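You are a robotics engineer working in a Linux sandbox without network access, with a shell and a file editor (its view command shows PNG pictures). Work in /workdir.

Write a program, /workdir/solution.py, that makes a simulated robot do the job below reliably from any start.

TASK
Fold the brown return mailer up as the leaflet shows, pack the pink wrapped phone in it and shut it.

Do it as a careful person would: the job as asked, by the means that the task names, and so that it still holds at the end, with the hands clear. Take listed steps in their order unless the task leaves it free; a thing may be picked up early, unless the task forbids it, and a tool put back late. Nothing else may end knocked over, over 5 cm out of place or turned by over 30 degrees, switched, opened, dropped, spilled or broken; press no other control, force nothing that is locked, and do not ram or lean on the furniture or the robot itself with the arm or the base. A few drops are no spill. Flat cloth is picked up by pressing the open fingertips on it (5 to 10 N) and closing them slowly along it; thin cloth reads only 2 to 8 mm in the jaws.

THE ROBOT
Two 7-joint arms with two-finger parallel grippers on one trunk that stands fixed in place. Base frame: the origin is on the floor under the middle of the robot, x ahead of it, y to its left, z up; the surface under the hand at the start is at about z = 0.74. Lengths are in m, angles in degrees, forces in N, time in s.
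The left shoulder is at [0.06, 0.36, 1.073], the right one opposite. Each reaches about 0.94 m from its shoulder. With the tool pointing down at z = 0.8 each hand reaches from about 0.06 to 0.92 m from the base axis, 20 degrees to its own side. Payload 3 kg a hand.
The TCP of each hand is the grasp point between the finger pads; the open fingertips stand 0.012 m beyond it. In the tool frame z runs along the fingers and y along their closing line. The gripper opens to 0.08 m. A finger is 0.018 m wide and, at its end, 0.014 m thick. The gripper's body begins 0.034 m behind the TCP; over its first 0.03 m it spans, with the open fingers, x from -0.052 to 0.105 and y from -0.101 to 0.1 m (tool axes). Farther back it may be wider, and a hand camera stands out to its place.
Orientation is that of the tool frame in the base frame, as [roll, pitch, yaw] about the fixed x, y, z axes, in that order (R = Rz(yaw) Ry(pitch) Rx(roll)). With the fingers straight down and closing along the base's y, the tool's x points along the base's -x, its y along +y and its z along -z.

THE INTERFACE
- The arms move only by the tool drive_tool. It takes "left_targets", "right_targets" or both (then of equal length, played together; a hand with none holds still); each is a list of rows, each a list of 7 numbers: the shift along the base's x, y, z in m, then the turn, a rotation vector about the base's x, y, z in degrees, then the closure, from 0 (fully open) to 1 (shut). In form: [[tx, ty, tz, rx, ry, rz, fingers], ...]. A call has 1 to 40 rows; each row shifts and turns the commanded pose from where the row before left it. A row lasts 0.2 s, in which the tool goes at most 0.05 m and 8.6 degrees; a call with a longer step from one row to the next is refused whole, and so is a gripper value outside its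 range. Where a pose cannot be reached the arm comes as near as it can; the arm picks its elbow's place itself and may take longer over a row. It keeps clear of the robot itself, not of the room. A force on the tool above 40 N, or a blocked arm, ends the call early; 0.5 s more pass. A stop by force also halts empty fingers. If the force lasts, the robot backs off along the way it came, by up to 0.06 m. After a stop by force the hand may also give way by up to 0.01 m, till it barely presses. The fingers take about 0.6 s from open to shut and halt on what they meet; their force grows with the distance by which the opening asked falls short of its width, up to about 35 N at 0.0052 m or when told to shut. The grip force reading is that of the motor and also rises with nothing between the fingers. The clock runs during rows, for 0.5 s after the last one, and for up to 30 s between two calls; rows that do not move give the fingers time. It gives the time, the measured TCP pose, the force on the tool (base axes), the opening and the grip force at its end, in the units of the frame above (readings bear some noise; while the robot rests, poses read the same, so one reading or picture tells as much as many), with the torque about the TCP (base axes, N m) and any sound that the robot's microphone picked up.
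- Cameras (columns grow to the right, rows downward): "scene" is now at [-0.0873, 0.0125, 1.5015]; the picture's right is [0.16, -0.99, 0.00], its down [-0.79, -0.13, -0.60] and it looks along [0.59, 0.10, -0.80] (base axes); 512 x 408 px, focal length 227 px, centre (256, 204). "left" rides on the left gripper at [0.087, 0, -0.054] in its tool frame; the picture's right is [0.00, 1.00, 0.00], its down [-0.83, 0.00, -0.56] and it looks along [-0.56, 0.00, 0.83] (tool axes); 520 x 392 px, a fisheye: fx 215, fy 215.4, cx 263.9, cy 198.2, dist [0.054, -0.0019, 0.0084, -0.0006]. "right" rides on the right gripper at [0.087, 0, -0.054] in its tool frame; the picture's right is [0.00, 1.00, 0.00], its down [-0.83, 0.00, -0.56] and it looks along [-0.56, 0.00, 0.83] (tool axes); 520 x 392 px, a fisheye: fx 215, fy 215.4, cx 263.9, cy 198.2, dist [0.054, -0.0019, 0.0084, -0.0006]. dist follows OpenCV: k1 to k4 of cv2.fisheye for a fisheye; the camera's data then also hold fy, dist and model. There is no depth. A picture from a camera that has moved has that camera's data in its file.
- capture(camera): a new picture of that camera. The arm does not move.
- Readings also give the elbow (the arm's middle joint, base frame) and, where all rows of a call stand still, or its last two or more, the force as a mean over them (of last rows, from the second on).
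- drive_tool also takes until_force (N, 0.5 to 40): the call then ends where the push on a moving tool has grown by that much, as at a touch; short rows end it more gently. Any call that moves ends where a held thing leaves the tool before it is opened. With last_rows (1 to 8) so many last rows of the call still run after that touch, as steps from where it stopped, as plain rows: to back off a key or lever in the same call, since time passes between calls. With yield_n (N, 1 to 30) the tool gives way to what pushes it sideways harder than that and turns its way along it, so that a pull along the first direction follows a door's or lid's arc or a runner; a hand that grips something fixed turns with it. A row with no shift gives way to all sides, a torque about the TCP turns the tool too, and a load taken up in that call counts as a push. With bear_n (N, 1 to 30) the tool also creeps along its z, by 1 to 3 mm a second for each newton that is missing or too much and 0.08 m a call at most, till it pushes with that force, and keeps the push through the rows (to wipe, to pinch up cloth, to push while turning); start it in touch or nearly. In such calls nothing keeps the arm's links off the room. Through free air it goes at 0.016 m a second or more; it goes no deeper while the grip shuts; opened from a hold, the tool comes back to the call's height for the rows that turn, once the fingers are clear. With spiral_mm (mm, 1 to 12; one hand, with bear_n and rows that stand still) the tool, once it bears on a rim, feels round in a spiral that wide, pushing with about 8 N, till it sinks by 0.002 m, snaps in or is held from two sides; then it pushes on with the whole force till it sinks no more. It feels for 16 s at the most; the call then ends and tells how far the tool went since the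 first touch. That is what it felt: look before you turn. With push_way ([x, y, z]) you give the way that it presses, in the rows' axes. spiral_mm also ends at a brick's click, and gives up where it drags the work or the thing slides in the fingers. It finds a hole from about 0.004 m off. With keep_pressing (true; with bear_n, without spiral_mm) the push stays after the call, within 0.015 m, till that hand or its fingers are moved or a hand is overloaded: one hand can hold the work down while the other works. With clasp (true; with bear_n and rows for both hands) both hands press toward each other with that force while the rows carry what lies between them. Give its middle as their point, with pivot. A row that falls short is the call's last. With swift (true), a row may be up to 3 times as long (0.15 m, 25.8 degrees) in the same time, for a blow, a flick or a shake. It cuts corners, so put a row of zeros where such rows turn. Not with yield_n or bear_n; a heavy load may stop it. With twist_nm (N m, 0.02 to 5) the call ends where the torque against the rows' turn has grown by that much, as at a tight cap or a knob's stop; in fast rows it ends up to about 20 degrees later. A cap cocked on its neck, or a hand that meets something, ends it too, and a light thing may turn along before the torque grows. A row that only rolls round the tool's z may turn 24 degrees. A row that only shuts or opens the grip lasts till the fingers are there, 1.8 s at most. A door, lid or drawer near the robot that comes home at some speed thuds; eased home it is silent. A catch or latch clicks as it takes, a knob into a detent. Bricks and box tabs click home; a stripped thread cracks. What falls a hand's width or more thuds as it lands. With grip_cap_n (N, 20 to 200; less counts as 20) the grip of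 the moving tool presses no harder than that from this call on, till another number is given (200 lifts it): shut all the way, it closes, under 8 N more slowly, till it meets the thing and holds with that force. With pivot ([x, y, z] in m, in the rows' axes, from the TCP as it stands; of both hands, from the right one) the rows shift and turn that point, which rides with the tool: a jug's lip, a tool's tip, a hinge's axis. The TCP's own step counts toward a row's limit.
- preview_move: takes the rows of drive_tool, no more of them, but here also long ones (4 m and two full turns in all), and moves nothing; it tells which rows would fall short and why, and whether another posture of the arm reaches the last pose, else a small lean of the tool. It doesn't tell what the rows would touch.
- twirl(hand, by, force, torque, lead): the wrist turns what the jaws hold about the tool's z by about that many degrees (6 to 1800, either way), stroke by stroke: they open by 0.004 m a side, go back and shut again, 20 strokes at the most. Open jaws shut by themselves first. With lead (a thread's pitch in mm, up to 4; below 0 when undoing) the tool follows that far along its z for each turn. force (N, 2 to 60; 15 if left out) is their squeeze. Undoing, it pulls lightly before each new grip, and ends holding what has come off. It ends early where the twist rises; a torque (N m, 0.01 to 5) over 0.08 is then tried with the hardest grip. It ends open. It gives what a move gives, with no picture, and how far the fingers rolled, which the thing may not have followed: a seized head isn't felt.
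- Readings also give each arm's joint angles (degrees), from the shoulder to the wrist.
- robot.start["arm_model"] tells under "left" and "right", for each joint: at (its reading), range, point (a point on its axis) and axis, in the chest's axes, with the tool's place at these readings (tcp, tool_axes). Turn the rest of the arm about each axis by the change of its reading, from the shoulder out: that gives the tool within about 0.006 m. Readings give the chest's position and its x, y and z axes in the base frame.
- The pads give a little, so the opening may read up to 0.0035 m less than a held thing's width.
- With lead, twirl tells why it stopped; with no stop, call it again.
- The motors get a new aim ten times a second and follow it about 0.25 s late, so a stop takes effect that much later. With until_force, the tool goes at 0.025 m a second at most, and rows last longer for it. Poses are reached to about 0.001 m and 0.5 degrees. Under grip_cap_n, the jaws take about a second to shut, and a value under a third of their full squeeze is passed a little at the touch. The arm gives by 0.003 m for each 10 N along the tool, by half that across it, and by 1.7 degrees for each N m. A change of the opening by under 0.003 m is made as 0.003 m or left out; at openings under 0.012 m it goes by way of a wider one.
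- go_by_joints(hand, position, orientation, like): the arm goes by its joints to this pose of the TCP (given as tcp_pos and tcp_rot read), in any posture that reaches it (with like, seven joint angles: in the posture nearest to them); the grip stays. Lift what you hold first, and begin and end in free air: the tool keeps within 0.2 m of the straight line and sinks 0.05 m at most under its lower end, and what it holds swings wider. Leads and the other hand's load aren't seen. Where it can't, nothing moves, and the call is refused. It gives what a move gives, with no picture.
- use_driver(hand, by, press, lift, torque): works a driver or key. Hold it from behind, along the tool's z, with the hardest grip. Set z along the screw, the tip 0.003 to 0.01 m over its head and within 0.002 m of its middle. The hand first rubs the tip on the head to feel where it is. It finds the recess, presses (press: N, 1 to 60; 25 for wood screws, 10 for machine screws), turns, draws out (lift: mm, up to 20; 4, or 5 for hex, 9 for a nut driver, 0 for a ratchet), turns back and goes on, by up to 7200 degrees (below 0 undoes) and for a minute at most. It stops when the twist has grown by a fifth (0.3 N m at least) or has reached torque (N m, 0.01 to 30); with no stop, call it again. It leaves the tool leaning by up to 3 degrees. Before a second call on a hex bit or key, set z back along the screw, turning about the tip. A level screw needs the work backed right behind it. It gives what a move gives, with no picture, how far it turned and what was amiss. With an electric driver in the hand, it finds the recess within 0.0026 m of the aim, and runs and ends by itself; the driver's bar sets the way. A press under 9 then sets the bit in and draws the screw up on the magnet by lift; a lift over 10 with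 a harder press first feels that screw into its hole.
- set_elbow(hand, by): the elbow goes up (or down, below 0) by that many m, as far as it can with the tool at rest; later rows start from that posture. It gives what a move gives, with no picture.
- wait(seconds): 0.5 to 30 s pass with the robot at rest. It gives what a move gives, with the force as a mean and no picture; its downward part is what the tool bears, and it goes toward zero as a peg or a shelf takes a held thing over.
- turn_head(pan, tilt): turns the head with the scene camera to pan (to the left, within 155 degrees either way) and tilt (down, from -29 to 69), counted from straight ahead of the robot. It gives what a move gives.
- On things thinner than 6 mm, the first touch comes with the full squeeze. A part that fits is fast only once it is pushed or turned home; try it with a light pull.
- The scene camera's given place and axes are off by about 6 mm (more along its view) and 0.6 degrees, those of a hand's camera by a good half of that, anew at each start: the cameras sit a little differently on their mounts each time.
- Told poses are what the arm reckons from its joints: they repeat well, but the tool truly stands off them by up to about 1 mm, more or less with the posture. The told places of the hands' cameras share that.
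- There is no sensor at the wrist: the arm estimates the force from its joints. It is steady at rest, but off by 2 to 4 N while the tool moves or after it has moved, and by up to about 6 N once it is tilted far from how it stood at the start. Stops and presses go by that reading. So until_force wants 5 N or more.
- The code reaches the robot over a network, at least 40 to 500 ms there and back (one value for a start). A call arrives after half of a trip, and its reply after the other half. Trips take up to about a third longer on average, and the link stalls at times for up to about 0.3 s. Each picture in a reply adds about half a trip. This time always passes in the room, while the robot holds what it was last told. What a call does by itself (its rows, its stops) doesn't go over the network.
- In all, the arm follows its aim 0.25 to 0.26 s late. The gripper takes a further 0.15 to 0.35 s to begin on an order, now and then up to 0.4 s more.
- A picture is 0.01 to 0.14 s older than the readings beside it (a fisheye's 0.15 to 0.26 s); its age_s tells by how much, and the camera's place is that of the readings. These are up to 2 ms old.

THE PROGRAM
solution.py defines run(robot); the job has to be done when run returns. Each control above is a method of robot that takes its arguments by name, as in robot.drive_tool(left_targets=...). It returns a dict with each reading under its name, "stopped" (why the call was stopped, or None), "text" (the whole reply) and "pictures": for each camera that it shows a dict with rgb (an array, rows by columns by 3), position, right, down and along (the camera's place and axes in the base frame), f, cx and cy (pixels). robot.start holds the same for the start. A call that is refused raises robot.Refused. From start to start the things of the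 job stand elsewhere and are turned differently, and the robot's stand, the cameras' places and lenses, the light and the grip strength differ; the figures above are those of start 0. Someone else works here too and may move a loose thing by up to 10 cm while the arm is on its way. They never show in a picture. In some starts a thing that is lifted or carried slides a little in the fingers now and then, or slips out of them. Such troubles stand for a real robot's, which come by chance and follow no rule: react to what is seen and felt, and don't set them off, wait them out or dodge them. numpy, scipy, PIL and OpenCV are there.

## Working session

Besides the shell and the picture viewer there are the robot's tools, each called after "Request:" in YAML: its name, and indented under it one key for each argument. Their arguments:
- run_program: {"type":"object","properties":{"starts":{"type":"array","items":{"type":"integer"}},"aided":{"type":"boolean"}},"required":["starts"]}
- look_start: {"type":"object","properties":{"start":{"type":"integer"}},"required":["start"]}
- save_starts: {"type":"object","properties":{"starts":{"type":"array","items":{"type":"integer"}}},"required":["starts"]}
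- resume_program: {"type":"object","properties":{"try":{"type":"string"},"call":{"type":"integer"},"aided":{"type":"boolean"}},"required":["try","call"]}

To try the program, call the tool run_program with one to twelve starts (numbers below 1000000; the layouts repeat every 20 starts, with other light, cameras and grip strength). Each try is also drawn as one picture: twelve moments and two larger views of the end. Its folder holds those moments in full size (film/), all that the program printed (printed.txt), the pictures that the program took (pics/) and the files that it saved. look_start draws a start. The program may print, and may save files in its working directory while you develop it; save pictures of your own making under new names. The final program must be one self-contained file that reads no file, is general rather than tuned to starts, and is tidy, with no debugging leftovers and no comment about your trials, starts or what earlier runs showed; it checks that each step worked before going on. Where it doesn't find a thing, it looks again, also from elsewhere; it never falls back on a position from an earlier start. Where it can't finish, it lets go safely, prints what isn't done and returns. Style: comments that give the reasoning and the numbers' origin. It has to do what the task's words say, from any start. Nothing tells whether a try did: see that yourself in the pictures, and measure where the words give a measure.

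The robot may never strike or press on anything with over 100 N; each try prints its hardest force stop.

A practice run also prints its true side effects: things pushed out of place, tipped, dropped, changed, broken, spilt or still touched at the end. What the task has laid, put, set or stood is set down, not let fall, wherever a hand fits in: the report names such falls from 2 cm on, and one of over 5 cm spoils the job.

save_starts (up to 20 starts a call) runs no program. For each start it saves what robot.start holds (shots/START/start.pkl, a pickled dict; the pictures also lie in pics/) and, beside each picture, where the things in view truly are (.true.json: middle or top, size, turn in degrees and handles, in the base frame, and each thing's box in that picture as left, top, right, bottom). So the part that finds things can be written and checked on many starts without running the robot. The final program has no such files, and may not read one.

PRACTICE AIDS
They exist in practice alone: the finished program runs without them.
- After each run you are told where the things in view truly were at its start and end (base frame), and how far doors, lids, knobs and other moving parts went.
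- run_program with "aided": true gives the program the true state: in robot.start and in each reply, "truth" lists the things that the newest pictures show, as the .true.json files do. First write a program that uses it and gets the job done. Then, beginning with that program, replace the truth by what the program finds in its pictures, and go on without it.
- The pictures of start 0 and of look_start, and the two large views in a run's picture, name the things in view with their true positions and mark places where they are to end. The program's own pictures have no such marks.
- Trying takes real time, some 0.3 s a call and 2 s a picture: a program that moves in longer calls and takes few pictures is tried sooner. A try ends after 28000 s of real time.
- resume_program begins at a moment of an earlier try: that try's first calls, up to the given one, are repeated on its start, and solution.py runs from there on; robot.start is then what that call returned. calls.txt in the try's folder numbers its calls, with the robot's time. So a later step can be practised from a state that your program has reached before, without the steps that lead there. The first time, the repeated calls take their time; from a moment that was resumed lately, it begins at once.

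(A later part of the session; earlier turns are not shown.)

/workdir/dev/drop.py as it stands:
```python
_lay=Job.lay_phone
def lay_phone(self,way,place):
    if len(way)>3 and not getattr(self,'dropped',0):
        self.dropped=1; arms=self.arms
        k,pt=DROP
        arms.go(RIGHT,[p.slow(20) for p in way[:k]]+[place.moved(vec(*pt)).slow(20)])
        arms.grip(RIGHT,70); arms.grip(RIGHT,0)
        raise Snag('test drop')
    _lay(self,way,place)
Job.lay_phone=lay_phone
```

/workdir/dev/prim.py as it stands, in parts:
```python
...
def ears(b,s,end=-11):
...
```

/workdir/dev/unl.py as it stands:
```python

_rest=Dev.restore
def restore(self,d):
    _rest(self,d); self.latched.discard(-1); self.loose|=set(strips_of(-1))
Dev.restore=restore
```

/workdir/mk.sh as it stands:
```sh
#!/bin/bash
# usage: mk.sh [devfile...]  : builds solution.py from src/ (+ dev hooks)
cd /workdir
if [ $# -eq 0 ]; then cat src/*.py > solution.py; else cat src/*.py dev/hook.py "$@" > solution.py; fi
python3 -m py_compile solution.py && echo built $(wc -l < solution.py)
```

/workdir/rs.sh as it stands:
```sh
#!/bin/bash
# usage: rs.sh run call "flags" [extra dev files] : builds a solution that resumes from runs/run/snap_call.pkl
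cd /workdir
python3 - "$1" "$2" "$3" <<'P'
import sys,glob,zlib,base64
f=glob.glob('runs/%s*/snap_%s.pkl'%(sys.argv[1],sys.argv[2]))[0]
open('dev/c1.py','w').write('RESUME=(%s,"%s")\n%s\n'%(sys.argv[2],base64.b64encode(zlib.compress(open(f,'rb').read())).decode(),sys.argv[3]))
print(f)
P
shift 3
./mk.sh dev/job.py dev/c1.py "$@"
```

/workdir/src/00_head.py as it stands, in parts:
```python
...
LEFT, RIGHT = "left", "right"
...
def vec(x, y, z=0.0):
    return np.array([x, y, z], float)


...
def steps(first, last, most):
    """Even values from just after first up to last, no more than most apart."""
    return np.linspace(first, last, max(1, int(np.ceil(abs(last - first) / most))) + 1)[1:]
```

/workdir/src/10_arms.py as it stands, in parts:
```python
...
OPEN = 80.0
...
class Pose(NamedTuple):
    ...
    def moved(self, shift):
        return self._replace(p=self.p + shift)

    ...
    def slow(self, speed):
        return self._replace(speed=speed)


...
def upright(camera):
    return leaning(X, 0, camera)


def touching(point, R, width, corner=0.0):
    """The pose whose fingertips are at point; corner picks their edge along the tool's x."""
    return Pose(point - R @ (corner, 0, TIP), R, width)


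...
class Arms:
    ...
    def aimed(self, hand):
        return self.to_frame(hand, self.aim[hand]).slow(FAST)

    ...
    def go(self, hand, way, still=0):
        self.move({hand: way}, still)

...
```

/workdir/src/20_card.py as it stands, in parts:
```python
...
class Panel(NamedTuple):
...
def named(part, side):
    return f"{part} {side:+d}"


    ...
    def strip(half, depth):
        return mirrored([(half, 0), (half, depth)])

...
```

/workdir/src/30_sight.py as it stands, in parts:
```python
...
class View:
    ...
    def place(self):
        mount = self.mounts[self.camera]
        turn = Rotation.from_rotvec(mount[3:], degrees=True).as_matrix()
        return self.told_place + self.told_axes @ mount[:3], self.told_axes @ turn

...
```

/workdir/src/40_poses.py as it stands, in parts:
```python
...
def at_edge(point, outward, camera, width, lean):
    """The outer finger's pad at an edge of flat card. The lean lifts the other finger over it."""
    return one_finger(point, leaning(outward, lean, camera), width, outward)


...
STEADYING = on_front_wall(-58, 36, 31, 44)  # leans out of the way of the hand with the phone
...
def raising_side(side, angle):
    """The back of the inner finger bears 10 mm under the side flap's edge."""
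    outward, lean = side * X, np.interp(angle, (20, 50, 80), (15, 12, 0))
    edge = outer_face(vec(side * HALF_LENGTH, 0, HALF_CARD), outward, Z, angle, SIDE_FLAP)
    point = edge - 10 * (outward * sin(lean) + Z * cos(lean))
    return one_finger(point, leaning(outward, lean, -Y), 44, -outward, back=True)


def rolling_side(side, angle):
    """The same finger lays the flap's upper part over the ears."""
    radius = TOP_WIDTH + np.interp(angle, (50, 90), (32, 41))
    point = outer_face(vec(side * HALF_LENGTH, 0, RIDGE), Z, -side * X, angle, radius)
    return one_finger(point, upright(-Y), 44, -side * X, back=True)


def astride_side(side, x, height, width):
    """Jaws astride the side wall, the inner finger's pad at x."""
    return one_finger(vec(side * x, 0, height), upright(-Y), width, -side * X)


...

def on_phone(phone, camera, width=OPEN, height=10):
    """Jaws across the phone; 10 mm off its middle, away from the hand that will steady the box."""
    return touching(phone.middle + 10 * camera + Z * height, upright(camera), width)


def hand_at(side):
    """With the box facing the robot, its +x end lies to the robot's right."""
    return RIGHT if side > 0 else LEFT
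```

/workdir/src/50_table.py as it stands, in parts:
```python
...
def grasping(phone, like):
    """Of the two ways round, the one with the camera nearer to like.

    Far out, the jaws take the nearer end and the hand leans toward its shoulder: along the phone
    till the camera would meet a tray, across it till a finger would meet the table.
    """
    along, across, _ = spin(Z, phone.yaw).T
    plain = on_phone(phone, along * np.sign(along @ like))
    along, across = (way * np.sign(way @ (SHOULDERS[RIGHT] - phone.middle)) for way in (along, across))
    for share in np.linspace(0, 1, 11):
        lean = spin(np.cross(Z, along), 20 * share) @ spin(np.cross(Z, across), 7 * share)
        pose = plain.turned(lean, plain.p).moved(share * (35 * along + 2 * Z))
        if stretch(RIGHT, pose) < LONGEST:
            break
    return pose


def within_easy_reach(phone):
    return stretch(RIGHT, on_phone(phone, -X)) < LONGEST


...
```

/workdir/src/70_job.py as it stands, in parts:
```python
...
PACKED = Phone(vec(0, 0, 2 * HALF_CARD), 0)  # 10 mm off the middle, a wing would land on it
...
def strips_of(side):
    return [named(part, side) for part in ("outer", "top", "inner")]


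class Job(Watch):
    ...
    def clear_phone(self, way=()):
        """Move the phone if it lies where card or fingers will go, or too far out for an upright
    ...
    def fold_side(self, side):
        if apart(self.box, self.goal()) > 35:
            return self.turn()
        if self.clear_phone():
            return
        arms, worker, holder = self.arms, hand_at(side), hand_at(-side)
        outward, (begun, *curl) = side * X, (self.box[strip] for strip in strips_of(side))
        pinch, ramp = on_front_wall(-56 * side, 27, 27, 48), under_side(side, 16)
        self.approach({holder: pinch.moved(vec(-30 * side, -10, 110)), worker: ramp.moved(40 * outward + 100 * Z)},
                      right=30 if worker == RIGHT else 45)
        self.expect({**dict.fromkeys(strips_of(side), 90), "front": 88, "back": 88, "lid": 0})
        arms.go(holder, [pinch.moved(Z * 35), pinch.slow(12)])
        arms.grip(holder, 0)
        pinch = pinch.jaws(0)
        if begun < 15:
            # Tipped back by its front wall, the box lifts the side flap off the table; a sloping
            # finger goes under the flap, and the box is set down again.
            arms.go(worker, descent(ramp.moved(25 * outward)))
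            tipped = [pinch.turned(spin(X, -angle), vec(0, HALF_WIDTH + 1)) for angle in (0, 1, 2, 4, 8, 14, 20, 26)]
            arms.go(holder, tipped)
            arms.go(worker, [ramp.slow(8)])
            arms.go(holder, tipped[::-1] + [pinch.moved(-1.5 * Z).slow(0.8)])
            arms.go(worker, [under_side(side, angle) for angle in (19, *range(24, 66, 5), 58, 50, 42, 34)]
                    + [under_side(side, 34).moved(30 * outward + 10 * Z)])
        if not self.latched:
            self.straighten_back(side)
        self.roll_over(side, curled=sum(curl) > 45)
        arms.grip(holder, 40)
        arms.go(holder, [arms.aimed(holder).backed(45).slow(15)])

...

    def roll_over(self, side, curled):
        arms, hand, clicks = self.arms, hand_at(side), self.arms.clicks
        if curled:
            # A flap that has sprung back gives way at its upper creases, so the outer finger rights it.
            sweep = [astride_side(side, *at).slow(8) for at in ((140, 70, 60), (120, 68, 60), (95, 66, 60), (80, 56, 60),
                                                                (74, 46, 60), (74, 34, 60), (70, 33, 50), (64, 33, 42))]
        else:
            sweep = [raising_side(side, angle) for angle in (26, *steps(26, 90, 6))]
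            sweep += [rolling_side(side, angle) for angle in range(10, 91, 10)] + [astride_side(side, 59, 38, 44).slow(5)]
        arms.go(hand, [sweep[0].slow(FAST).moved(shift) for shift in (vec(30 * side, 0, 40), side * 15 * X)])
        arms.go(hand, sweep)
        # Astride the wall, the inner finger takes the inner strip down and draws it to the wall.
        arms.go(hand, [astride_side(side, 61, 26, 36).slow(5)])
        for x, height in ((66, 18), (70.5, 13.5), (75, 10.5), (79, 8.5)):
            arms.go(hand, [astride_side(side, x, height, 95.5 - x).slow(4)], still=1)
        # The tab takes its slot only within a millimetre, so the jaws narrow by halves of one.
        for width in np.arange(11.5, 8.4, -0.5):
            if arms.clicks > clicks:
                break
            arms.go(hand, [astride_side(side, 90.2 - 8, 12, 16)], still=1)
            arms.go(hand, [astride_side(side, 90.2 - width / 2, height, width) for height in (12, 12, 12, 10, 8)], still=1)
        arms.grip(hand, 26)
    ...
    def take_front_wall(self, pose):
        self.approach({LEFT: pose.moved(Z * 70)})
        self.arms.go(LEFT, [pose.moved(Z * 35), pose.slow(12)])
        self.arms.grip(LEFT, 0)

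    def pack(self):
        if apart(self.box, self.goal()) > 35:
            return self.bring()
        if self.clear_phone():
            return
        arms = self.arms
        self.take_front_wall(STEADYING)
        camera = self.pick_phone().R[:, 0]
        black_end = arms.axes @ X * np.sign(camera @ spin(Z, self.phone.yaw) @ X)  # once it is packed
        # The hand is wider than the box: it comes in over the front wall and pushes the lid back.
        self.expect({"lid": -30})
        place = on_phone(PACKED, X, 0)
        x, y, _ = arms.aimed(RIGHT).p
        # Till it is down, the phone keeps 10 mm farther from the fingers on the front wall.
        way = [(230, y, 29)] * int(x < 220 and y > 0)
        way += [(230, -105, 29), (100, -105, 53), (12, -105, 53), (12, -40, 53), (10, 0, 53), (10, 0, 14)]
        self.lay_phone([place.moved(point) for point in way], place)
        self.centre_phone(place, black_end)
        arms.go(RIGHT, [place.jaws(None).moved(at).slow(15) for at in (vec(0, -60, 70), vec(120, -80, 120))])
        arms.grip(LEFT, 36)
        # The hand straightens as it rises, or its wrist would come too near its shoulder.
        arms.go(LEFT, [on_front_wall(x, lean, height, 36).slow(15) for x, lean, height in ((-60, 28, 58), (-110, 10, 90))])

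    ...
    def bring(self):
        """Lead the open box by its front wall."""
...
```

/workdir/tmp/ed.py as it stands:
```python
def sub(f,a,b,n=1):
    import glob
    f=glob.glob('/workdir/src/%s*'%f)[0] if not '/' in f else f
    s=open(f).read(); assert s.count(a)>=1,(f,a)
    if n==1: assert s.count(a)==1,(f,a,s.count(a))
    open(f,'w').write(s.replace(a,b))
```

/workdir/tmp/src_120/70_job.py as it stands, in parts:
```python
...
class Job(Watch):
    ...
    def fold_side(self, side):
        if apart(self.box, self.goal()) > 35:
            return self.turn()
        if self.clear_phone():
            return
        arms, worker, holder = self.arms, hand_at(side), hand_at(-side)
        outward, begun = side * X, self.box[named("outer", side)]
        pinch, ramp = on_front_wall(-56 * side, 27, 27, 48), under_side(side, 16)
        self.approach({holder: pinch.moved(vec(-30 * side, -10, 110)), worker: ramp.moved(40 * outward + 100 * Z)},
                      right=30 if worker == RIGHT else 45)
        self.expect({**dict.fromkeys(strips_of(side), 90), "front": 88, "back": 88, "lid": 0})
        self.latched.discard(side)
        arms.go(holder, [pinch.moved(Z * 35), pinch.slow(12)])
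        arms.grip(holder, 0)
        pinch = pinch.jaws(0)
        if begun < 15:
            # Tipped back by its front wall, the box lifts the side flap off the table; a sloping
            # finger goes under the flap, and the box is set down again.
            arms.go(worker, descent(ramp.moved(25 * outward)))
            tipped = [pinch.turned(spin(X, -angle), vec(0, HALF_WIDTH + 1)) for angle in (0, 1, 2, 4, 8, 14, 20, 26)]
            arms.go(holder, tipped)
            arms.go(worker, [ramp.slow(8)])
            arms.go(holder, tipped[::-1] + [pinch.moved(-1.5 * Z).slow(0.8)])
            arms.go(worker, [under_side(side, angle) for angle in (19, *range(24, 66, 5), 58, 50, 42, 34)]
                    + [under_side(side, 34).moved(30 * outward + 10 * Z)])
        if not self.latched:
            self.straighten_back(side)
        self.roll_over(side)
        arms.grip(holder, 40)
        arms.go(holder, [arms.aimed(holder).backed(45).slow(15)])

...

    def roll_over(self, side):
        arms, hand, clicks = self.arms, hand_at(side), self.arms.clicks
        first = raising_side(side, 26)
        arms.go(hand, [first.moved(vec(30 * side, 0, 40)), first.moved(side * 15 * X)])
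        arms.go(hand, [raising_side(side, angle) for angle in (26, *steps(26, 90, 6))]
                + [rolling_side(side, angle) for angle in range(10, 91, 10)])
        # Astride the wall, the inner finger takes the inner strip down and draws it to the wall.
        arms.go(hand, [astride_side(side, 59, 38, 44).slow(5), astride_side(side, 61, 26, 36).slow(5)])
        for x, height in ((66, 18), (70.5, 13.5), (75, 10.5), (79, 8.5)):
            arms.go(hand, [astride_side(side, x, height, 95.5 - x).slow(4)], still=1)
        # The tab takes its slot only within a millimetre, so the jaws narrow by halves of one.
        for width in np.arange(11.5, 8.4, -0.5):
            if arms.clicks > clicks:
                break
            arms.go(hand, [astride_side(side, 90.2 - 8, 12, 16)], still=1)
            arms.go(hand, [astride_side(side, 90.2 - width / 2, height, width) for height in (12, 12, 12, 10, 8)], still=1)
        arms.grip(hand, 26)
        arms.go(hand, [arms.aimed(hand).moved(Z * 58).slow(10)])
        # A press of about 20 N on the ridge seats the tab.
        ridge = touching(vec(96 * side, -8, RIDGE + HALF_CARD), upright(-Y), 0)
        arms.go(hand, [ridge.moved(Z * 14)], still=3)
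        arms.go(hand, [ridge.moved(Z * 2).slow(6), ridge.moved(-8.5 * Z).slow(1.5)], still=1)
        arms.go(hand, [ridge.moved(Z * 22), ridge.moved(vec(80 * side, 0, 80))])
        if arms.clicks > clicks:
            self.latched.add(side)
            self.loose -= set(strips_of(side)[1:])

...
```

```bash
cd /workdir; python3 tmp/lg.py 122_start2007 13 75 | grep -v go_b | cut -c1-200
```

```text
13 driv 740 l:-232,-23,122 F-0,-0,1 w0 r:60,-53,39 F-4,-1,2 w48  Rinn=87 Rtop=92 fwall=88 Rout=89 bwall=88 Lfear=89 Linn=105 Ltop=71 Lout=89 | 477,140,-90
14 driv 742 l:-231,-22,122 F-0,-0,1 w0 r:61,-52,39 F-3,-1,2 w3  | 476,141,-90
15 driv 746 l:-186,0,81 F1,-1,2 w60 r:60,-52,39 F-2,-2,-0 w3  | 476,140,-90
16 driv 750 l:-102,2,59 F1,1,1 w55 r:61,-52,39 F-2,-2,0 w3  Linn=76 Ltop=47 Lout=56 Lfear=98 lid=-2 | 476,141,-90 stopped in row 18 (left hand): the force on the tool passed its limit at 40 N (the rea
17 driv 752 l:-103,1,56 F-0,-0,0 w69 r:61,-52,39 F-3,-2,1 w3  Linn=62 Ltop=50 Lout=51 Lfear=90 | 476,141,-90
18 driv 755 l:-105,-0,218 F1,1,1 w69 r:61,-52,39 F-2,-1,1 w3  | 476,141,-90
19 driv 757 l:-104,0,217 F-0,1,1 w69 r:61,-52,39 F-2,-1,1 w17  | 476,141,-90
20 driv 760 l:-105,0,217 F0,-1,1 w69 r:86,-53,220 F-2,0,-1 w17  | 476,141,-90
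23 driv 766 l:-132,8,219 F0,-1,1 w80 r:124,-19,220 F-4,-1,-0 w80  | 476,141,-90
24 driv 768 l:-160,15,219 F1,-1,0 w80 r:161,15,219 F-4,-1,-1 w80  | 476,141,-90
30 driv 776 l:-230,-24,220 F-1,-1,1 w0 r:92,-63,220 F-2,-2,-2 w48  | 476,141,-90
32 driv 780 l:-232,-25,122 F-2,-1,1 w0 r:92,-62,148 F-2,-2,1 w48  | 476,141,-90
37 driv 786 l:-232,-24,122 F0,-2,2 w0 r:62,-52,38 F-3,-2,2 w48  | 476,141,-90
38 driv 788 l:-233,-20,122 F0,-2,2 w0 r:61,-53,38 F-2,-2,3 w3  | 476,141,-89
39 driv 791 l:-186,1,82 F0,-0,2 w60 r:61,-53,38 F-3,-2,3 w3  | 476,141,-89
40 driv 796 l:-104,3,59 F1,-1,8 w50 r:60,-52,38 F-3,-2,-0 w3  Linn=76 Lout=53 Lbear=95 Lfear=96 | 476,140,-89 stopped in row 18 (left hand): the force on the tool passed its limit at 42 N (the reading
41 driv 798 l:-104,3,59 F-0,-0,1 w63 r:61,-52,38 F-3,-2,-1 w3  Linn=70 Ltop=53 Lout=56 Lbear=86 | 476,141,-89
42 driv 801 l:-106,2,218 F1,-0,-1 w63 r:61,-52,38 F-3,-2,-0 w3  Lfear=90 Linn=62 Lout=52 | 476,141,-89
43 driv 803 l:-106,2,218 F1,-0,-0 w63 r:61,-52,38 F-4,-2,-1 w17  | 476,141,-89
44 driv 806 l:-106,2,218 F2,1,1 w63 r:87,-54,220 F-1,-1,2 w17  | 476,141,-89
46 driv 810 l:-133,10,220 F3,0,1 w80 r:123,-21,220 F-3,-0,0 w80  | 476,141,-89
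47 driv 813 l:-160,18,220 F0,-1,-0 w80 r:159,12,220 F-2,-3,-0 w80  | 476,141,-89
53 driv 821 l:-231,-21,219 F-0,-0,1 w0 r:91,-64,220 F-4,-1,1 w48  | 476,141,-89
54 driv 823 l:-232,-21,122 F-1,0,2 w0 r:91,-63,148 F-2,-0,2 w48  | 476,141,-89
59 driv 829 l:-232,-21,122 F-1,0,-0 w0 r:61,-52,38 F-4,-2,1 w48  | 476,141,-89
60 driv 831 r:61,-53,38 F-4,-1,2 w3  | 476,141,-89
61 driv 834 l:-185,0,82 F1,-0,2 w60 r:61,-53,38 F0,-4,4 w3  | 476,141,-89
62 driv 839 l:-103,1,59 F1,0,4 w52 r:61,-53,38 F-1,-0,0 w3  Linn=75 Ltop=48 Lout=56 Lbear=93 Lfear=102 | 476,141,-89 stopped in row 18 (left hand): the force on the tool passed its limit at 40 N (the 
63 driv 841 l:-102,1,58 F1,0,0 w66 r:62,-52,38 F-2,-2,0 w3  Linn=70 Ltop=53 Lout=58 Lbear=87 Lfear=100 | 476,141,-89
64 driv 844 l:-104,0,218 F-0,-1,1 w66 r:61,-52,38 F-2,-2,1 w3  Lfear=90 Linn=62 Lout=52 | 476,141,-89
65 driv 846 l:-105,0,217 F0,-1,2 w66 r:61,-52,38 F-3,-2,1 w17  | 476,141,-89
66 driv 849 l:-105,0,217 F-1,-0,1 w66 r:87,-54,219 F-3,-1,-0 w17  | 476,141,-89
68 driv 853 l:-132,9,220 F1,-1,1 w80 r:124,-22,220 F-3,-2,2 w80  | 476,141,-89
69 driv 856 l:-160,17,220 F1,0,1 w80 r:159,11,220 F-3,-1,1 w80  | 476,141,-89
75 driv 864 l:-232,-22,219 F0,1,3 w0 r:91,-65,220 F-3,-2,1 w48  | 476,141,-89
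```

```bash
cd /workdir; cp tmp/src_120/*.py src/; cat > /tmp/e.py <<'E'
exec(open('/workdir/tmp/ed.py').read())
sub('70','''        outward, begun = side * X, self.box[named("outer", side)]
''','''        outward, (begun, *curl) = side * X, (self.box[strip] for strip in strips_of(side))
''')
sub('70','''        self.latched.discard(side)
''','')
sub('70','''        self.roll_over(side)
''','''        self.roll_over(side, curled=sum(curl) > 45)
''')
sub('70','''    def roll_over(self, side):
        arms, hand, clicks = self.arms, hand_at(side), self.arms.clicks
        first = raising_side(side, 26)
        arms.go(hand, [first.moved(vec(30 * side, 0, 40)), first.moved(side * 15 * X)])
        arms.go(hand, [raising_side(side, angle) for angle in (26, *steps(26, 90, 6))]
                + [rolling_side(side, angle) for angle in range(10, 91, 10)])
''','''    def roll_over(self, side, curled):
        arms, hand, clicks = self.arms, hand_at(side), self.arms.clicks
        first = righting_side(side, 130, 26) if curled else raising_side(side, 26)
        arms.go(hand, [first.moved(vec(30 * side, 0, 70 if curled else 40)), first.moved(side * 15 * X)])
        if curled:
            # A flap that has sprung back would land on the ears. So the outer finger rights it, and
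            # the hand leans till the inner finger is over the inner strip.
            way = ((110, 28), (95, 34), (95, 41, 28), *((95, 41, 28, width) for width in range(74, 41, -8)),
                   (95, 40, 14, 41), (96, 38, 0, 38))
            arms.go(hand, [righting_side(side, *at).slow(6) for at in way])
        else:
            arms.go(hand, [raising_side(side, angle) for angle in (26, *steps(26, 90, 6))]
                    + [rolling_side(side, angle) for angle in range(10, 91, 10)])
''')
sub('70','''        arms.go(hand, [astride_side(side, 59, 38, 44).slow(5), astride_side(side, 61, 26, 36).slow(5)])
''','''        arms.go(hand, [astride_side(side, 59, 38, 38 if curled else 44).slow(5), astride_side(side, 61, 26, 36).slow(5)])
''')
sub('40','''def astride_side(''','''def righting_side(side, x, height, lean=0, width=OPEN):
    """Jaws astride the side flap, the outer finger's pad at x."""
    return at_edge(vec(side * x, 0, height), side * X, -Y, width, lean)


def astride_side(''')
E
python3 /tmp/e.py; ./rs.sh 118_start2007 336 "STOP=9; RELOOK=True; LIMIT=75" dev/unl.py
```

```text
runs/118_start2007/snap_336.pkl
built 2189
```

Request:
resume_program:
  try: "118_start2007"
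  call: 336
  aided: true

```text
start 2007: the program ran to its end; ended at 806 s after 44 calls; force stops 0; side effects: none; picture: runs/123_start2007/film.png
truly, at the start (base frame, m): brown return mailer middle [0.462, 0.134, 0.741], turned -22.0 degrees; pink wrapped phone middle [0.508, -0.071, 0.751], turned 84.0 degrees; brown return mailer inside top [0.463, 0.137, 0.743], turned -22.0 degrees; brown return mailer tuck flap middle [0.541, 0.333, 0.741], turned to -0.0 degrees (shut 90.0, open 0.0); brown return mailer lid middle [0.516, 0.27, 0.741], turned to -0.0 degrees (shut 90.0, open 0.0); brown return mailer left lid wing middle [0.426, 0.307, 0.741], turned to 0.0 degrees (shut 90.0, open 0.0); brown return mailer right lid wing middle [0.607, 0.235, 0.741], turned to 0.0 degrees (shut 90.0, open 0.0); brown return mailer back wall middle [0.489, 0.203, 0.741], turned to -0.0 degrees (shut 90.0, open 0.0); leaflet middle [0.765, 0.195, 0.873], turned -97.0 degrees; brown return mailer left back ear middle [0.385, 0.243, 0.741], turned to 0.0 degrees (shut 90.0, open 0.0); brown return mailer right back ear middle [0.592, 0.16, 0.741], turned to 0.0 degrees (shut 90.0, open 0.0); tape dispenser middle [0.86, -0.18, 0.776], turned -98.0 degrees; red front shell middle [0.514, -0.268, 0.751], turned -90.0 degrees; brown return mailer right front ear middle [0.539, 0.025, 0.741], turned to -0.0 degrees (shut 90.0, open 0.0); brown return mailer right inner wall middle [0.617, 0.072, 0.741], turned to 0.0 degrees (shut 90.0, open 0.0); brown return mailer right wall top middle [0.593, 0.081, 0.741], turned to 0.0 degrees (shut 90.0, open 0.0)
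truly, at the end (base frame, m): brown return mailer middle [0.476, 0.142, 0.741], turned -90.0 degrees; pink wrapped phone middle [0.666, -0.088, 0.751], turned 90.0 degrees; brown return mailer inside top [0.48, 0.142, 0.743], turned -90.0 degrees; brown return mailer left lid wing middle [0.529, 0.241, 0.838], turned to -0.9 degrees (shut 90.0, open 0.0); brown return mailer right lid wing middle [0.53, 0.045, 0.838], turned to -0.3 degrees (shut 90.0, open 0.0); brown return mailer tuck flap middle [0.532, 0.143, 0.905], turned to 0.7 degrees (shut 90.0, open 0.0); brown return mailer left wall top middle [0.475, 0.233, 0.786], turned to 91.8 degrees (shut 90.0, open 0.0); brown return mailer right wall top middle [0.477, 0.052, 0.786], turned to 92.1 degrees (shut 90.0, open 0.0); brown return mailer lid middle [0.53, 0.143, 0.836], turned to -1.2 degrees (shut 90.0, open 0.0); brown return mailer left outer wall middle [0.475, 0.236, 0.764], turned to 89.4 degrees (shut 90.0, open 0.0); brown return mailer left inner wall middle [0.475, 0.229, 0.765], turned to 87.3 degrees (shut 90.0, open 0.0); brown return mailer right outer wall middle [0.477, 0.049, 0.764], turned to 89.4 degrees (shut 90.0, open 0.0); brown return mailer right inner wall middle [0.477, 0.056, 0.765], turned to 86.9 degrees (shut 90.0, open 0.0); brown return mailer back wall middle [0.528, 0.143, 0.764], turned to 89.4 degrees (shut 90.0, open 0.0); brown return mailer front wall middle [0.424, 0.142, 0.764], turned to 89.1 degrees (shut 90.0, open 0.0); leaflet middle [0.765, 0.195, 0.873], turned -97.0 degrees
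truly, parts that move: brown return mailer tuck flap turns from 90 (shut) to 0 (open) degrees: -0 at the start, -0 to 0.7 on the way, 0.7 at the end; brown return mailer lid turns from 90 (shut) to 0 (open) degrees: -0 at the start, -1.6 to -0 on the way, -1.2 at the end; brown return mailer left lid wing turns from 90 (shut) to 0 (open) degrees: 0 at the start, -0.9 to 0 on the way, -0.9 at the end; brown return mailer right lid wing turns from 90 (shut) to 0 (open) degrees: 0 at the start, -0.3 to 0 on the way, -0.3 at the end; brown return mailer back wall turns from 90 (shut) to 0 (open) degrees: -0 at the start, -0 to 89.4 on the way, 89.4 at the end; brown return mailer left back ear turns from 90 (shut) to 0 (open) degrees: 0 at the start, 0 to 0 on the way, 0 at the end; brown return mailer right back ear turns from 90 (shut) to 0 (open) degrees: 0 at the start, 0 to 0 on the way, 0 at the end; brown return mailer right front ear turns from 90 (shut) to 0 (open) degrees: -0 at the start, -0 to -0 on the way, -0 at the end
 0:n342 476,141,-90   Ltop=90/71 Linn=90/105; 9:n380 475,142,-90   Ltop=90/92;
```

```bash
cd /workdir; python3 tmp/lg.py 123_start2007 13 75 | grep -v go_b | cut -c1-200
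```

```text
13 driv 740 l:-232,-23,122 F0,0,0 w0 r:59,-53,39 F-4,-1,2 w48  Rinn=87 Rtop=92 fwall=88 Rout=89 bwall=88 Linn=105 Ltop=71 Lout=89 | 477,140,-90
14 driv 742 l:-231,-22,122 F0,0,0 w0 r:60,-52,40 F-3,-1,2 w3  | 476,141,-90
15 driv 746 l:-104,1,37 F1,-1,2 w80 r:60,-52,40 F-1,-2,2 w3  Ltop=62 Lout=85 Linn=81 | 476,141,-90
16 driv 752 l:-78,0,50 F-1,-1,2 w38 r:60,-53,40 F-2,-2,2 w3  Linn=62 Ltop=58 Lout=87 | 477,140,-90
17 driv 754 l:-80,1,38 F-1,-0,2 w35 r:60,-52,40 F-1,-0,1 w3  Linn=70 Ltop=67 lid=-2 | 476,140,-90
18 driv 756 l:-82,1,30 F1,-1,-0 w28  Linn=77 Lout=89 Ltop=73 | 476,140,-90
19 driv 758 l:-84,1,26 F0,-1,4 w24 r:60,-52,40 F-1,-0,0 w3  Linn=81 Ltop=76 | 476,140,-90
20 driv 760 l:-86,0,22 F1,-2,3 w19 r:60,-53,40 F-2,1,1 w3  Linn=88 Ltop=79 | 477,140,-90
21 driv 762 l:-86,1,21 F1,-2,4 w17 r:60,-52,39 F-3,1,1 w3  Linn=93 Ltop=76 | 476,141,-90
22 driv 764 l:-86,1,23 F1,1,2 w17 r:61,-52,40 F-3,-1,0 w3  | 476,143,-90 stopped in row 2 (left hand): the held thing left the tool; the commanded pose is now the measured one
23 driv 765 l:-87,2,24 F4,0,1 w17 r:60,-53,40 F-4,-1,0 w3  | 476,144,-89
24 driv 768 l:-90,1,20 F-0,-1,3 w11 r:60,-52,40 F-2,-2,-2 w3  Linn=102 | 476,142,-90
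25 driv 769 l:-89,1,24 F-0,-2,0 w16 r:61,-52,40 F-2,-1,-1 w3  | 476,143,-90
26 driv 772 l:-90,1,20 F-2,-1,2 w11 r:60,-52,40 F-3,-1,0 w3  Ltop=78 | 476,142,-90
27 driv 773 l:-89,1,24 F-0,-0,0 w16 r:61,-52,40 F-3,-2,1 w3  Linn=100 | 476,143,-90
28 driv 776 l:-89,1,20 F-1,-1,1 w11 r:60,-52,40 F-0,-2,0 w3  | 476,142,-90
29 driv 777 l:-89,1,24 F1,-2,-0 w16 r:60,-52,40 F-3,0,-2 w3  | 476,142,-90
30 driv 780 l:-89,1,21 F-3,-2,3 w10 r:60,-52,40 F-1,-2,-0 w3  Linn=98 Ltop=82 | 476,142,-90 heard: click
31 driv 782 l:-89,-0,20 F2,-4,1 w26 r:60,-53,40 F-2,-1,1 w3  | 477,142,-90
32 driv 784 l:-89,0,78 F-0,-2,2 w26 r:60,-52,40 F-3,-2,1 w3  | 476,142,-90
33 driv 786 l:-95,-7,74 F1,1,2 w0 r:60,-52,40 F-3,-2,0 w3  | 476,142,-90
34 driv 789 l:-94,-7,60 F1,-4,26 w0 r:60,-52,40 F-3,-1,-0 w3  Ltop=92 Linn=87 | 476,142,-90
35 driv 791 l:-175,-5,140 F1,-1,1 w0 r:59,-53,40 F-2,-1,-0 w3  | 476,142,-89
36 driv 793 l:-176,-8,140 F3,-1,1 w0 r:60,-52,40 F-2,-2,-1 w40  | 476,142,-90
37 driv 795 r:80,-53,81 F-4,-2,1 w40  | 476,142,-90
39 driv 798 l:-174,-8,219 F2,-1,2 w0 r:80,-54,223 F-1,-2,-0 w40  | 476,142,-90
40 driv 801 l:-166,4,219 F0,0,2 w80 r:119,-20,222 F-5,-2,0 w80  | 476,142,-90
41 driv 804 l:-158,16,219 F0,-2,1 w80 r:158,14,223 F-2,0,1 w80  | 476,142,-90
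```

```bash
cd /workdir; ls runs/121_start2007/*.pkl runs/122_start2007/*.pkl; sed -n '334,338p;360,366p' runs/121_start2007/calls.txt | cut -c1-100; ./rs.sh 121_start2007 363 "STOP=9; LIMIT=75; RELOOK=True"
```

```text
runs/121_start2007/looks.pkl
runs/121_start2007/snap_342.pkl
runs/121_start2007/snap_363.pkl
runs/121_start2007/snap_388.pkl
runs/121_start2007/snap_412.pkl
runs/121_start2007/snap_436.pkl
runs/122_start2007/looks.pkl
runs/122_start2007/snap_342.pkl
runs/122_start2007/snap_363.pkl
runs/122_start2007/snap_386.pkl
runs/122_start2007/snap_408.pkl
334 720.3 s capture
335 721.0 s capture
336 721.3 s capture
337 723.4 s go_by_joints
338 725.0 s go_by_joints
360 769.7 s drive_tool
361 770.2 s capture
362 770.9 s capture
363 771.6 s capture
364 774.7 s go_by_joints
365 776.3 s go_by_joints
366 778.3 s drive_tool
runs/121_start2007/snap_363.pkl
built 2184
```

Request:
resume_program:
  try: "121_start2007"
  call: 363
  aided: true

```text
start 2007: the program ran to its end; ended at 854 s after 44 calls; force stops 1, the hardest at 47 N; side effects: none; picture: runs/124_start2007/film.png
truly, at the start (base frame, m): brown return mailer middle [0.462, 0.134, 0.741], turned -22.0 degrees; pink wrapped phone middle [0.508, -0.071, 0.751], turned 84.0 degrees; brown return mailer inside top [0.463, 0.137, 0.743], turned -22.0 degrees; brown return mailer tuck flap middle [0.541, 0.333, 0.741], turned to -0.0 degrees (shut 90.0, open 0.0); brown return mailer lid middle [0.516, 0.27, 0.741], turned to -0.0 degrees (shut 90.0, open 0.0); brown return mailer left lid wing middle [0.426, 0.307, 0.741], turned to 0.0 degrees (shut 90.0, open 0.0); brown return mailer right lid wing middle [0.607, 0.235, 0.741], turned to 0.0 degrees (shut 90.0, open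 0.0); brown return mailer back wall middle [0.489, 0.203, 0.741], turned to -0.0 degrees (shut 90.0, open 0.0); leaflet middle [0.765, 0.195, 0.873], turned -97.0 degrees; brown return mailer left back ear middle [0.385, 0.243, 0.741], turned to 0.0 degrees (shut 90.0, open 0.0); brown return mailer right back ear middle [0.592, 0.16, 0.741], turned to 0.0 degrees (shut 90.0, open 0.0); tape dispenser middle [0.86, -0.18, 0.776], turned -98.0 degrees; red front shell middle [0.514, -0.268, 0.751], turned -90.0 degrees; brown return mailer right front ear middle [0.539, 0.025, 0.741], turned to -0.0 degrees (shut 90.0, open 0.0); brown return mailer right inner wall middle [0.617, 0.072, 0.741], turned to 0.0 degrees (shut 90.0, open 0.0); brown return mailer right wall top middle [0.593, 0.081, 0.741], turned to 0.0 degrees (shut 90.0, open 0.0)
truly, at the end (base frame, m): brown return mailer middle [0.476, 0.141, 0.741], turned -89.0 degrees; pink wrapped phone middle [0.666, -0.088, 0.751], turned 90.0 degrees; brown return mailer inside top [0.48, 0.141, 0.743], turned -89.0 degrees; brown return mailer left lid wing middle [0.529, 0.239, 0.838], turned to -1.0 degrees (shut 90.0, open 0.0); brown return mailer right lid wing middle [0.531, 0.044, 0.838], turned to -0.3 degrees (shut 90.0, open 0.0); brown return mailer tuck flap middle [0.532, 0.141, 0.905], turned to 0.7 degrees (shut 90.0, open 0.0); brown return mailer left wall top middle [0.475, 0.231, 0.786], turned to 94.4 degrees (shut 90.0, open 0.0); brown return mailer right wall top middle [0.477, 0.051, 0.786], turned to 92.1 degrees (shut 90.0, open 0.0); brown return mailer lid middle [0.53, 0.141, 0.836], turned to -1.2 degrees (shut 90.0, open 0.0); brown return mailer left outer wall middle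 [0.475, 0.234, 0.764], turned to 89.4 degrees (shut 90.0, open 0.0); brown return mailer right outer wall middle [0.477, 0.047, 0.764], turned to 89.4 degrees (shut 90.0, open 0.0); brown return mailer left inner wall middle [0.475, 0.227, 0.764], turned to 84.7 degrees (shut 90.0, open 0.0); brown return mailer right inner wall middle [0.477, 0.054, 0.765], turned to 86.9 degrees (shut 90.0, open 0.0); brown return mailer back wall middle [0.528, 0.141, 0.764], turned to 89.4 degrees (shut 90.0, open 0.0); brown return mailer front wall middle [0.424, 0.14, 0.764], turned to 89.0 degrees (shut 90.0, open 0.0); leaflet middle [0.765, 0.195, 0.873], turned -97.0 degrees
truly, parts that move: brown return mailer tuck flap turns from 90 (shut) to 0 (open) degrees: -0 at the start, -0 to 0.7 on the way, 0.7 at the end; brown return mailer lid turns from 90 (shut) to 0 (open) degrees: -0 at the start, -1.6 to -0 on the way, -1.2 at the end; brown return mailer left lid wing turns from 90 (shut) to 0 (open) degrees: 0 at the start, -1.1 to 0 on the way, -1 at the end; brown return mailer right lid wing turns from 90 (shut) to 0 (open) degrees: 0 at the start, -0.3 to 0 on the way, -0.3 at the end; brown return mailer back wall turns from 90 (shut) to 0 (open) degrees: -0 at the start, -0 to 89.4 on the way, 89.4 at the end; brown return mailer left back ear turns from 90 (shut) to 0 (open) degrees: 0 at the start, 0 to 89.7 on the way, 89.4 at the end; brown return mailer right back ear turns from 90 (shut) to 0 (open) degrees: 0 at the start, 0 to 0 on the way, 0 at the end; brown return mailer right front ear turns from 90 (shut) to 0 (open) degrees: -0 at the start, -0 to -0 on the way, -0 at the end
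 0:n369 477,140,-90   Ltop=10/60 Linn=76/23; 9:n407 475,141,-89   Ltop=90/94;
```

```bash
cd /workdir; python3 tmp/lg.py 124_start2007 0 75 | grep -v go_b | cut -c1-170 | grep -E "L(inn|top|out)|click|stopped"
```

```text
0 star 772 l:-161,15,220 F1,-1,1 w80 r:159,15,220 F-4,-2,-0 w80  Linn=23 Ltop=60 Rtop=92 Rout=89 Lbear=84 Rinn=87 Lout=46 Lfear=86 bwall=89 | 477,140,-90 taken
16 driv 796 l:-105,1,37 F-0,-0,1 w80 r:61,-53,38 F-2,-1,0 w3  Linn=27 Ltop=66 Lout=41 | 477,140,-89
17 driv 802 l:-77,1,50 F0,-1,2 w38 r:61,-53,38 F-1,-1,-0 w3  Linn=35 Ltop=81 Lout=87 Lbear=89 Lfear=90 | 477,140,-89
18 driv 804 l:-79,2,37 F1,-1,4 w35 r:61,-52,38 F-1,-1,0 w3  Linn=42 Ltop=92 | 476,140,-89
19 driv 806 l:-81,1,30 F0,1,2 w27 r:61,-53,38 F0,-1,-0 w3  Linn=50 Lout=90 Ltop=98 | 477,140,-89
20 driv 808 l:-83,1,27 F3,-1,6 w24 r:61,-53,38 F-2,-0,-1 w3  Linn=57 | 477,140,-89
21 driv 809 l:-84,1,26 F2,-2,13 w22 r:61,-53,38 F-2,0,-1 w3  Linn=60 | 477,140,-89
22 driv 812 l:-85,1,26 F5,-3,18 w20  Linn=76 Ltop=86 | 477,140,-89
23 driv 813 l:-85,1,26 F6,-1,10 w19 r:61,-53,38 F-7,-2,-2 w3  Lout=88 | 477,142,-89
24 driv 815 l:-89,1,23 F1,-1,0 w12 r:61,-53,38 F-4,-3,-2 w3  Linn=106 Ltop=71 lid=-2 | 477,141,-89 stopped in row 4 (left hand): the held thing left the tool; the command
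29 driv 826 l:-90,1,20 F1,-1,1 w11 r:61,-53,38 F-2,-2,-0 w3  Linn=99 Ltop=81 | 477,141,-89 heard: click
33 driv 835 l:-95,-6,60 F0,-7,27 w0 r:61,-52,38 F-4,-1,-1 w3  Ltop=94 Linn=85 | 476,141,-89
```

```bash
cd /workdir; cp -r src tmp/src_124; cat > /tmp/e.py <<'E'
exec(open('/workdir/tmp/ed.py').read())
sub('40','''def on_phone(phone, camera, width=OPEN, height=10):
    """Jaws across the phone; 10 mm off its middle, away from the hand that will steady the box."""
    return touching(phone.middle + 10 * camera + Z * height, upright(camera), width)
''','''def on_phone(phone, camera, width=OPEN):
    """Jaws across the phone; 10 mm off its middle, away from the hand that will steady the box.

    With the fingertips 7 mm up, the hand's body stays 6 mm over the walls.
    """
    return touching(phone.middle + 10 * camera + 7 * Z, upright(camera), width)
''')
sub('50','''moved(share * (35 * along + 2 * Z))''','''moved(share * (35 * along + 5 * Z))''')
sub('70','''            return self.bring()
        if self.clear_phone():
            return
        arms = self.arms
        self.take_front_wall(STEADYING)
''','''            return self.bring()
        if not within_easy_reach(self.phone) and self.clear_phone():
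            return
        arms = self.arms
        self.take_front_wall(STEADYING)
''')
sub('70','''        place = on_phone(PACKED, X, 0)
        x, y, _ = arms.aimed(RIGHT).p
        # Till it is down, the phone keeps 10 mm farther from the fingers on the front wall.
        way = [(230, y, 29)] * int(x < 220 and y > 0)
        way += [(230, -105, 29), (100, -105, 53), (12, -105, 53), (12, -40, 53), (10, 0, 53), (10, 0, 14)]
        self.lay_phone([place.moved(point) for point in way], place)
''','''        held, place = arms.aimed(RIGHT), on_phone(PACKED, X, 0)
        x, y, _ = held.p
        way = [held.moved(X * (240 - x))] if x < 230 and y > -80 else []  # clear of the box before it turns
        # It goes low and wide of the box, where it could be picked up again, and rises only at the
        # wall. Till it is down, it keeps 10 mm farther from the fingers on that wall.
        way += [place.moved(point) for point in ((230, -115, 29), (12, -115, 29), (12, -100, 55), (12, -40, 55),
                                                 (10, 0, 55), (10, 0, 14))]
        self.lay_phone(way, place)
''')
E
python3 /tmp/e.py; grep -n "on_phone" src/*.py; sed -n 75,158p src/20_card.py; sed -i 's/^        k,pt=DROP/        k,pt=DROP/' dev/drop.py; ls runs/108_start43/*.pkl | tail -8
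```

```text
src/40_poses.py:223:def on_phone(phone, camera, width=OPEN):
src/50_table.py:54:    plain = on_phone(phone, along * np.sign(along @ like))
src/50_table.py:65:    return stretch(RIGHT, on_phone(phone, -X)) < LONGEST
src/50_table.py:152:    hands = [(RIGHT, on_phone(Phone(vec(0, 0), 0), X)), (LEFT, LEADING)]
src/50_table.py:251:        needs = Needs(yaw, lying.outline(), [(RIGHT, on_phone(lying, X))], [vec(-70, 0), vec(70, 0)])
src/70_job.py:410:        held, place = arms.aimed(RIGHT), on_phone(PACKED, X, 0)


def rim_samples(spacing=5.0):
    """Points along every outline: their panel, place and tangent, and the panel's creases."""
    owner, place, tangent = [], [], []
    for index, panel in enumerate(PANELS.values()):
        corners = np.array([vec(u, v) for u, v in panel.outline])
        for a, b in zip(corners, np.roll(corners, -1, axis=0)):
            count = int(np.ceil(np.linalg.norm(b - a) / spacing))
            # The corner itself has no one tangent; it serves only for drawing.
            for share in np.r_[0, (np.arange(count) + 0.5) / count]:
                owner.append(index)
                place.append(a + share * (b - a))
                tangent.append((b - a) / np.linalg.norm(b - a) * (share > 0))
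    return np.array(owner), np.array(place), np.array(tangent)


RIM_OWNER, RIM_PLACE, RIM_TANGENT = rim_samples()
RIM_STARTS = np.flatnonzero(np.diff(RIM_OWNER)) + 1
# MOVES[panel, crease]: whether turning the crease carries the panel along.
MOVES = np.array([[crease in lineage(name) for crease in CREASES] for name in PANELS])


def flat_blank(x, y, yaw, z):
    """A state of the mailer: its pose and each crease's angle."""
    return dict(dict.fromkeys(CREASES, 0.0), x=x, y=y, z=z, yaw=yaw)


def panel_frames(state):
    """Origins and axes of all panels in the base frame."""
    frames = {None: (vec(state["x"], state["y"], state["z"] + HALF_CARD), spin(Z, state["yaw"]))}
    for name, panel in PANELS.items():
        origin, axes = frames[panel.parent]
        a, b = panel.way, state[name]
        bend = np.array([[cos(a), -sin(a) * cos(b), sin(a) * sin(b)],
                         [sin(a), cos(a) * cos(b), -cos(a) * sin(b)],
                         [0, sin(b), cos(b)]])
        frames[name] = (origin + axes @ vec(*panel.crease), axes @ bend)
    origins, axes = zip(*(frames[name] for name in PANELS))
    return np.array(origins), np.array(axes)


def on_panel(state, name, u, v):
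    """A point of a panel, in the box frame."""
    origins, axes = panel_frames(dict(state, x=0, y=0, z=0, yaw=0))
    index = list(PANELS).index(name)
    return origins[index] + axes[index] @ vec(u, v)


def rim(state):
    """The rim samples in the base frame, with their tangents and their panels' normals."""
    origins, axes = panel_frames(state)
    own = axes[RIM_OWNER]
    return (origins[RIM_OWNER] + np.einsum("nij,nj->ni", own, RIM_PLACE),
            np.einsum("nij,nj->ni", own, RIM_TANGENT), own[:, :, 2])


def hand_blocks(width):
    """A hand as blocks (low corner, high corner) in its tool frame."""
    half = width / 2
    blocks = [((-32, -102, -100), (32, 102, -44)), ((-22, -102, -44), (22, 102, -34)),  # body
              ((-52, -17, -83), (-26, 17, -42)),  # the box opposite the camera
              ((-50, -50, -270), (50, 50, -100)),  # wrist
              ((-9, half, -6), (9, half + 14, TIP)), ((-9, -half - 14, -6), (9, -half, TIP)),
              ((-11, half + 2, -34), (11, half + 26, -6)), ((-11, -half - 26, -34), (11, -half - 2, -6)),
              ((30, -18, -80), (105, 18, -44))]  # camera; must stay last
    return np.array(blocks, float)


def block_points(low, high, spacing):
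    lines = [np.linspace(a, b, int(np.ceil((b - a) / spacing)) + 1) for a, b in zip(low, high)]
    return np.stack(np.meshgrid(*lines), axis=-1).reshape(-1, 3)


def hand_points(pose):
    return np.vstack([block_points(*block, 35) for block in hand_blocks(pose.w)]) @ pose.R.T + pose.p


def lowest(points, cell=15):
    """Of the points over each cell of the table, the lowest."""
    points = points[np.argsort(points[:, 2])]
    return points[np.unique(np.floor(points[:, :2] / cell), axis=0, return_index=True)[1]]


runs/108_start43/snap_348.pkl
runs/108_start43/snap_379.pkl
runs/108_start43/snap_404.pkl
runs/108_start43/snap_437.pkl
runs/108_start43/snap_469.pkl
runs/108_start43/snap_502.pkl
runs/108_start43/snap_53.pkl
runs/108_start43/snap_77.pkl
```

```bash
cd /workdir; python3 tmp/lg.py 108_start43 349 379 | grep -v go_b | cut -c1-170 | tail -14; ./rs.sh 108_start43 348 "STOP=10"
```

```text
359 driv 644 l:-64,-54,41 F-0,-0,-0 w3 r:283,197,219 F4,-2,-0 w80  | 465,189,-90
360 driv 646 l:-64,-54,41 F0,-1,1 w3 r:282,196,97 F3,-2,0 w80  | 465,189,-90
362 driv 649 l:-64,-54,41 F-1,-1,4 w3 r:280,197,22 F5,-1,0 w80  | 465,189,-90
363 driv 651 l:-64,-54,41 F1,0,1 w3 r:280,197,22 F4,-1,0 w55  | 465,189,-90
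364 driv 652 l:-64,-54,41 F0,0,1 w3 r:280,197,54 F4,-1,-2 w55  | 465,189,-90
365 driv 660 l:-65,-53,42 F0,2,0 w3 r:19,-0,41 F4,-2,4 w55  bwall=86 lid=-48 | 466,190,-89
366 driv 662 l:-65,-54,42 F-1,1,-1 w3 r:9,0,27 F5,-1,5 w55  lid=-65 | 466,190,-89
367 driv 664 l:-64,-54,42 F0,-2,-1 w3 r:9,3,30 F7,-1,5 w62  fwall=87 lid=-58 | 465,190,-90
368 driv 666 l:-64,-54,41 F1,-0,-2 w3 r:10,-0,75 F1,-1,-2 w63  bwall=89 lid=-34 | 465,190,-90
370 driv 670 l:-64,-54,41 F-2,-1,1 w3 r:129,-80,145 F2,-1,-1 w63  | 465,190,-90
371 driv 671 l:-64,-54,41 F-0,-1,-2 w36  fwall=89 | 465,190,-90
372 driv 673 l:-111,-54,103 F0,-2,-3 w36 r:129,-80,144 F3,-2,-1 w63  | 465,190,-90
375 driv 677 l:-111,-54,220 F-1,1,-1 w36 r:129,-80,220 F2,0,-1 w63  | 465,190,-90
376 driv 679 l:-160,24,220 F1,-0,-0 w80 r:159,24,219 F2,-2,-2 w80  | 465,190,-90
runs/108_start43/snap_348.pkl
built 2189
```

Request:
resume_program:
  try: "108_start43"
  call: 348
  aided: true

```text
start 43: the program ran to its end; ended at 680 s after 31 calls; force stops 0; side effects: none; picture: runs/125_start43/film.png
truly, at the start (base frame, m): brown return mailer middle [0.469, 0.141, 0.741], turned -39.0 degrees; pink wrapped phone middle [0.502, -0.094, 0.751], turned 8.0 degrees; brown return mailer inside top [0.472, 0.144, 0.743], turned -39.0 degrees; red front shell middle [0.564, -0.218, 0.751], turned -90.0 degrees; brown return mailer left lid wing middle [0.488, 0.317, 0.741], turned to 0.0 degrees (shut 90.0, open 0.0); brown return mailer tuck flap middle [0.606, 0.307, 0.741], turned to -0.0 degrees (shut 90.0, open 0.0); brown return mailer lid middle [0.562, 0.254, 0.741], turned to -0.0 degrees (shut 90.0, open 0.0); brown return mailer left back ear middle [0.429, 0.268, 0.741], turned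 to 0.0 degrees (shut 90.0, open 0.0); white keypad middle [0.424, -0.218, 0.756], turned -90.0 degrees; brown return mailer back wall middle [0.516, 0.198, 0.741], turned to -0.0 degrees (shut 90.0, open 0.0); green keypad board middle [0.564, -0.303, 0.754], turned -90.0 degrees; brown return mailer right front ear middle [0.51, 0.013, 0.741], turned to -0.0 degrees (shut 90.0, open 0.0); brown return mailer right inner wall middle [0.599, 0.035, 0.741], turned to 0.0 degrees (shut 90.0, open 0.0); large parts board middle [0.506, -0.304, 0.746], turned -90.0 degrees; brown return mailer right lid wing middle [0.639, 0.193, 0.741], turned to 0.0 degrees (shut 90.0, open 0.0); brown return mailer right wall top middle [0.579, 0.051, 0.741], turned to 0.0 degrees (shut 90.0, open 0.0)
truly, at the end (base frame, m): brown return mailer middle [0.465, 0.19, 0.741], turned -90.0 degrees; pink wrapped phone middle [0.468, 0.188, 0.754], turned 89.0 degrees; brown return mailer inside top [0.469, 0.19, 0.743], turned -90.0 degrees; brown return mailer right lid wing middle [0.548, 0.092, 0.829], turned to -0.1 degrees (shut 90.0, open 0.0); brown return mailer left lid wing middle [0.546, 0.288, 0.829], turned to -0.4 degrees (shut 90.0, open 0.0); brown return mailer right wall top middle [0.466, 0.099, 0.787], turned to 87.1 degrees (shut 90.0, open 0.0); brown return mailer left wall top middle [0.465, 0.28, 0.786], turned to 91.4 degrees (shut 90.0, open 0.0); brown return mailer tuck flap middle [0.585, 0.19, 0.885], turned to 1.1 degrees (shut 90.0, open 0.0); brown return mailer right outer wall middle [0.466, 0.096, 0.764], turned to 89.3 degrees (shut 90.0, open 0.0); brown return mailer left outer wall middle [0.465, 0.283, 0.764], turned to 89.3 degrees (shut 90.0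, open 0.0); brown return mailer right inner wall middle [0.466, 0.103, 0.765], turned to 92.0 degrees (shut 90.0, open 0.0); brown return mailer left inner wall middle [0.465, 0.276, 0.765], turned to 87.7 degrees (shut 90.0, open 0.0); brown return mailer lid middle [0.546, 0.19, 0.828], turned to -33.6 degrees (shut 90.0, open 0.0); brown return mailer back wall middle [0.517, 0.19, 0.764], turned to 89.2 degrees (shut 90.0, open 0.0); brown return mailer front wall middle [0.414, 0.189, 0.764], turned to 89.0 degrees (shut 90.0, open 0.0); white keypad middle [0.424, -0.218, 0.756], turned -90.0 degrees
truly, parts that move: brown return mailer left lid wing turns from 90 (shut) to 0 (open) degrees: 0 at the start, -0.4 to 0.1 on the way, -0.4 at the end; brown return mailer tuck flap turns from 90 (shut) to 0 (open) degrees: -0 at the start, -0 to 1.9 on the way, 1.1 at the end; brown return mailer lid turns from 90 (shut) to 0 (open) degrees: -0 at the start, -67.2 to 7.6 on the way, -33.6 at the end; brown return mailer left back ear turns from 90 (shut) to 0 (open) degrees: 0 at the start, -25.1 to 162.2 on the way, 89.4 at the end; brown return mailer back wall turns from 90 (shut) to 0 (open) degrees: -0 at the start, -0 to 146.6 on the way, 89.2 at the end; brown return mailer right front ear turns from 90 (shut) to 0 (open) degrees: -0 at the start, -27.8 to 169.5 on the way, 89.4 at the end; brown return mailer right inner wall turns from 90 (shut) to 0 (open) degrees: 0 at the start, 0 to 108.1 on the way, 92 at the end; brown return mailer right lid wing turns from 90 (shut) to 0 (open) degrees: 0 at the start, -0.1 to 0.2 on the way, -0.1 at the end
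 10:n379 464,190,-89   ;
```

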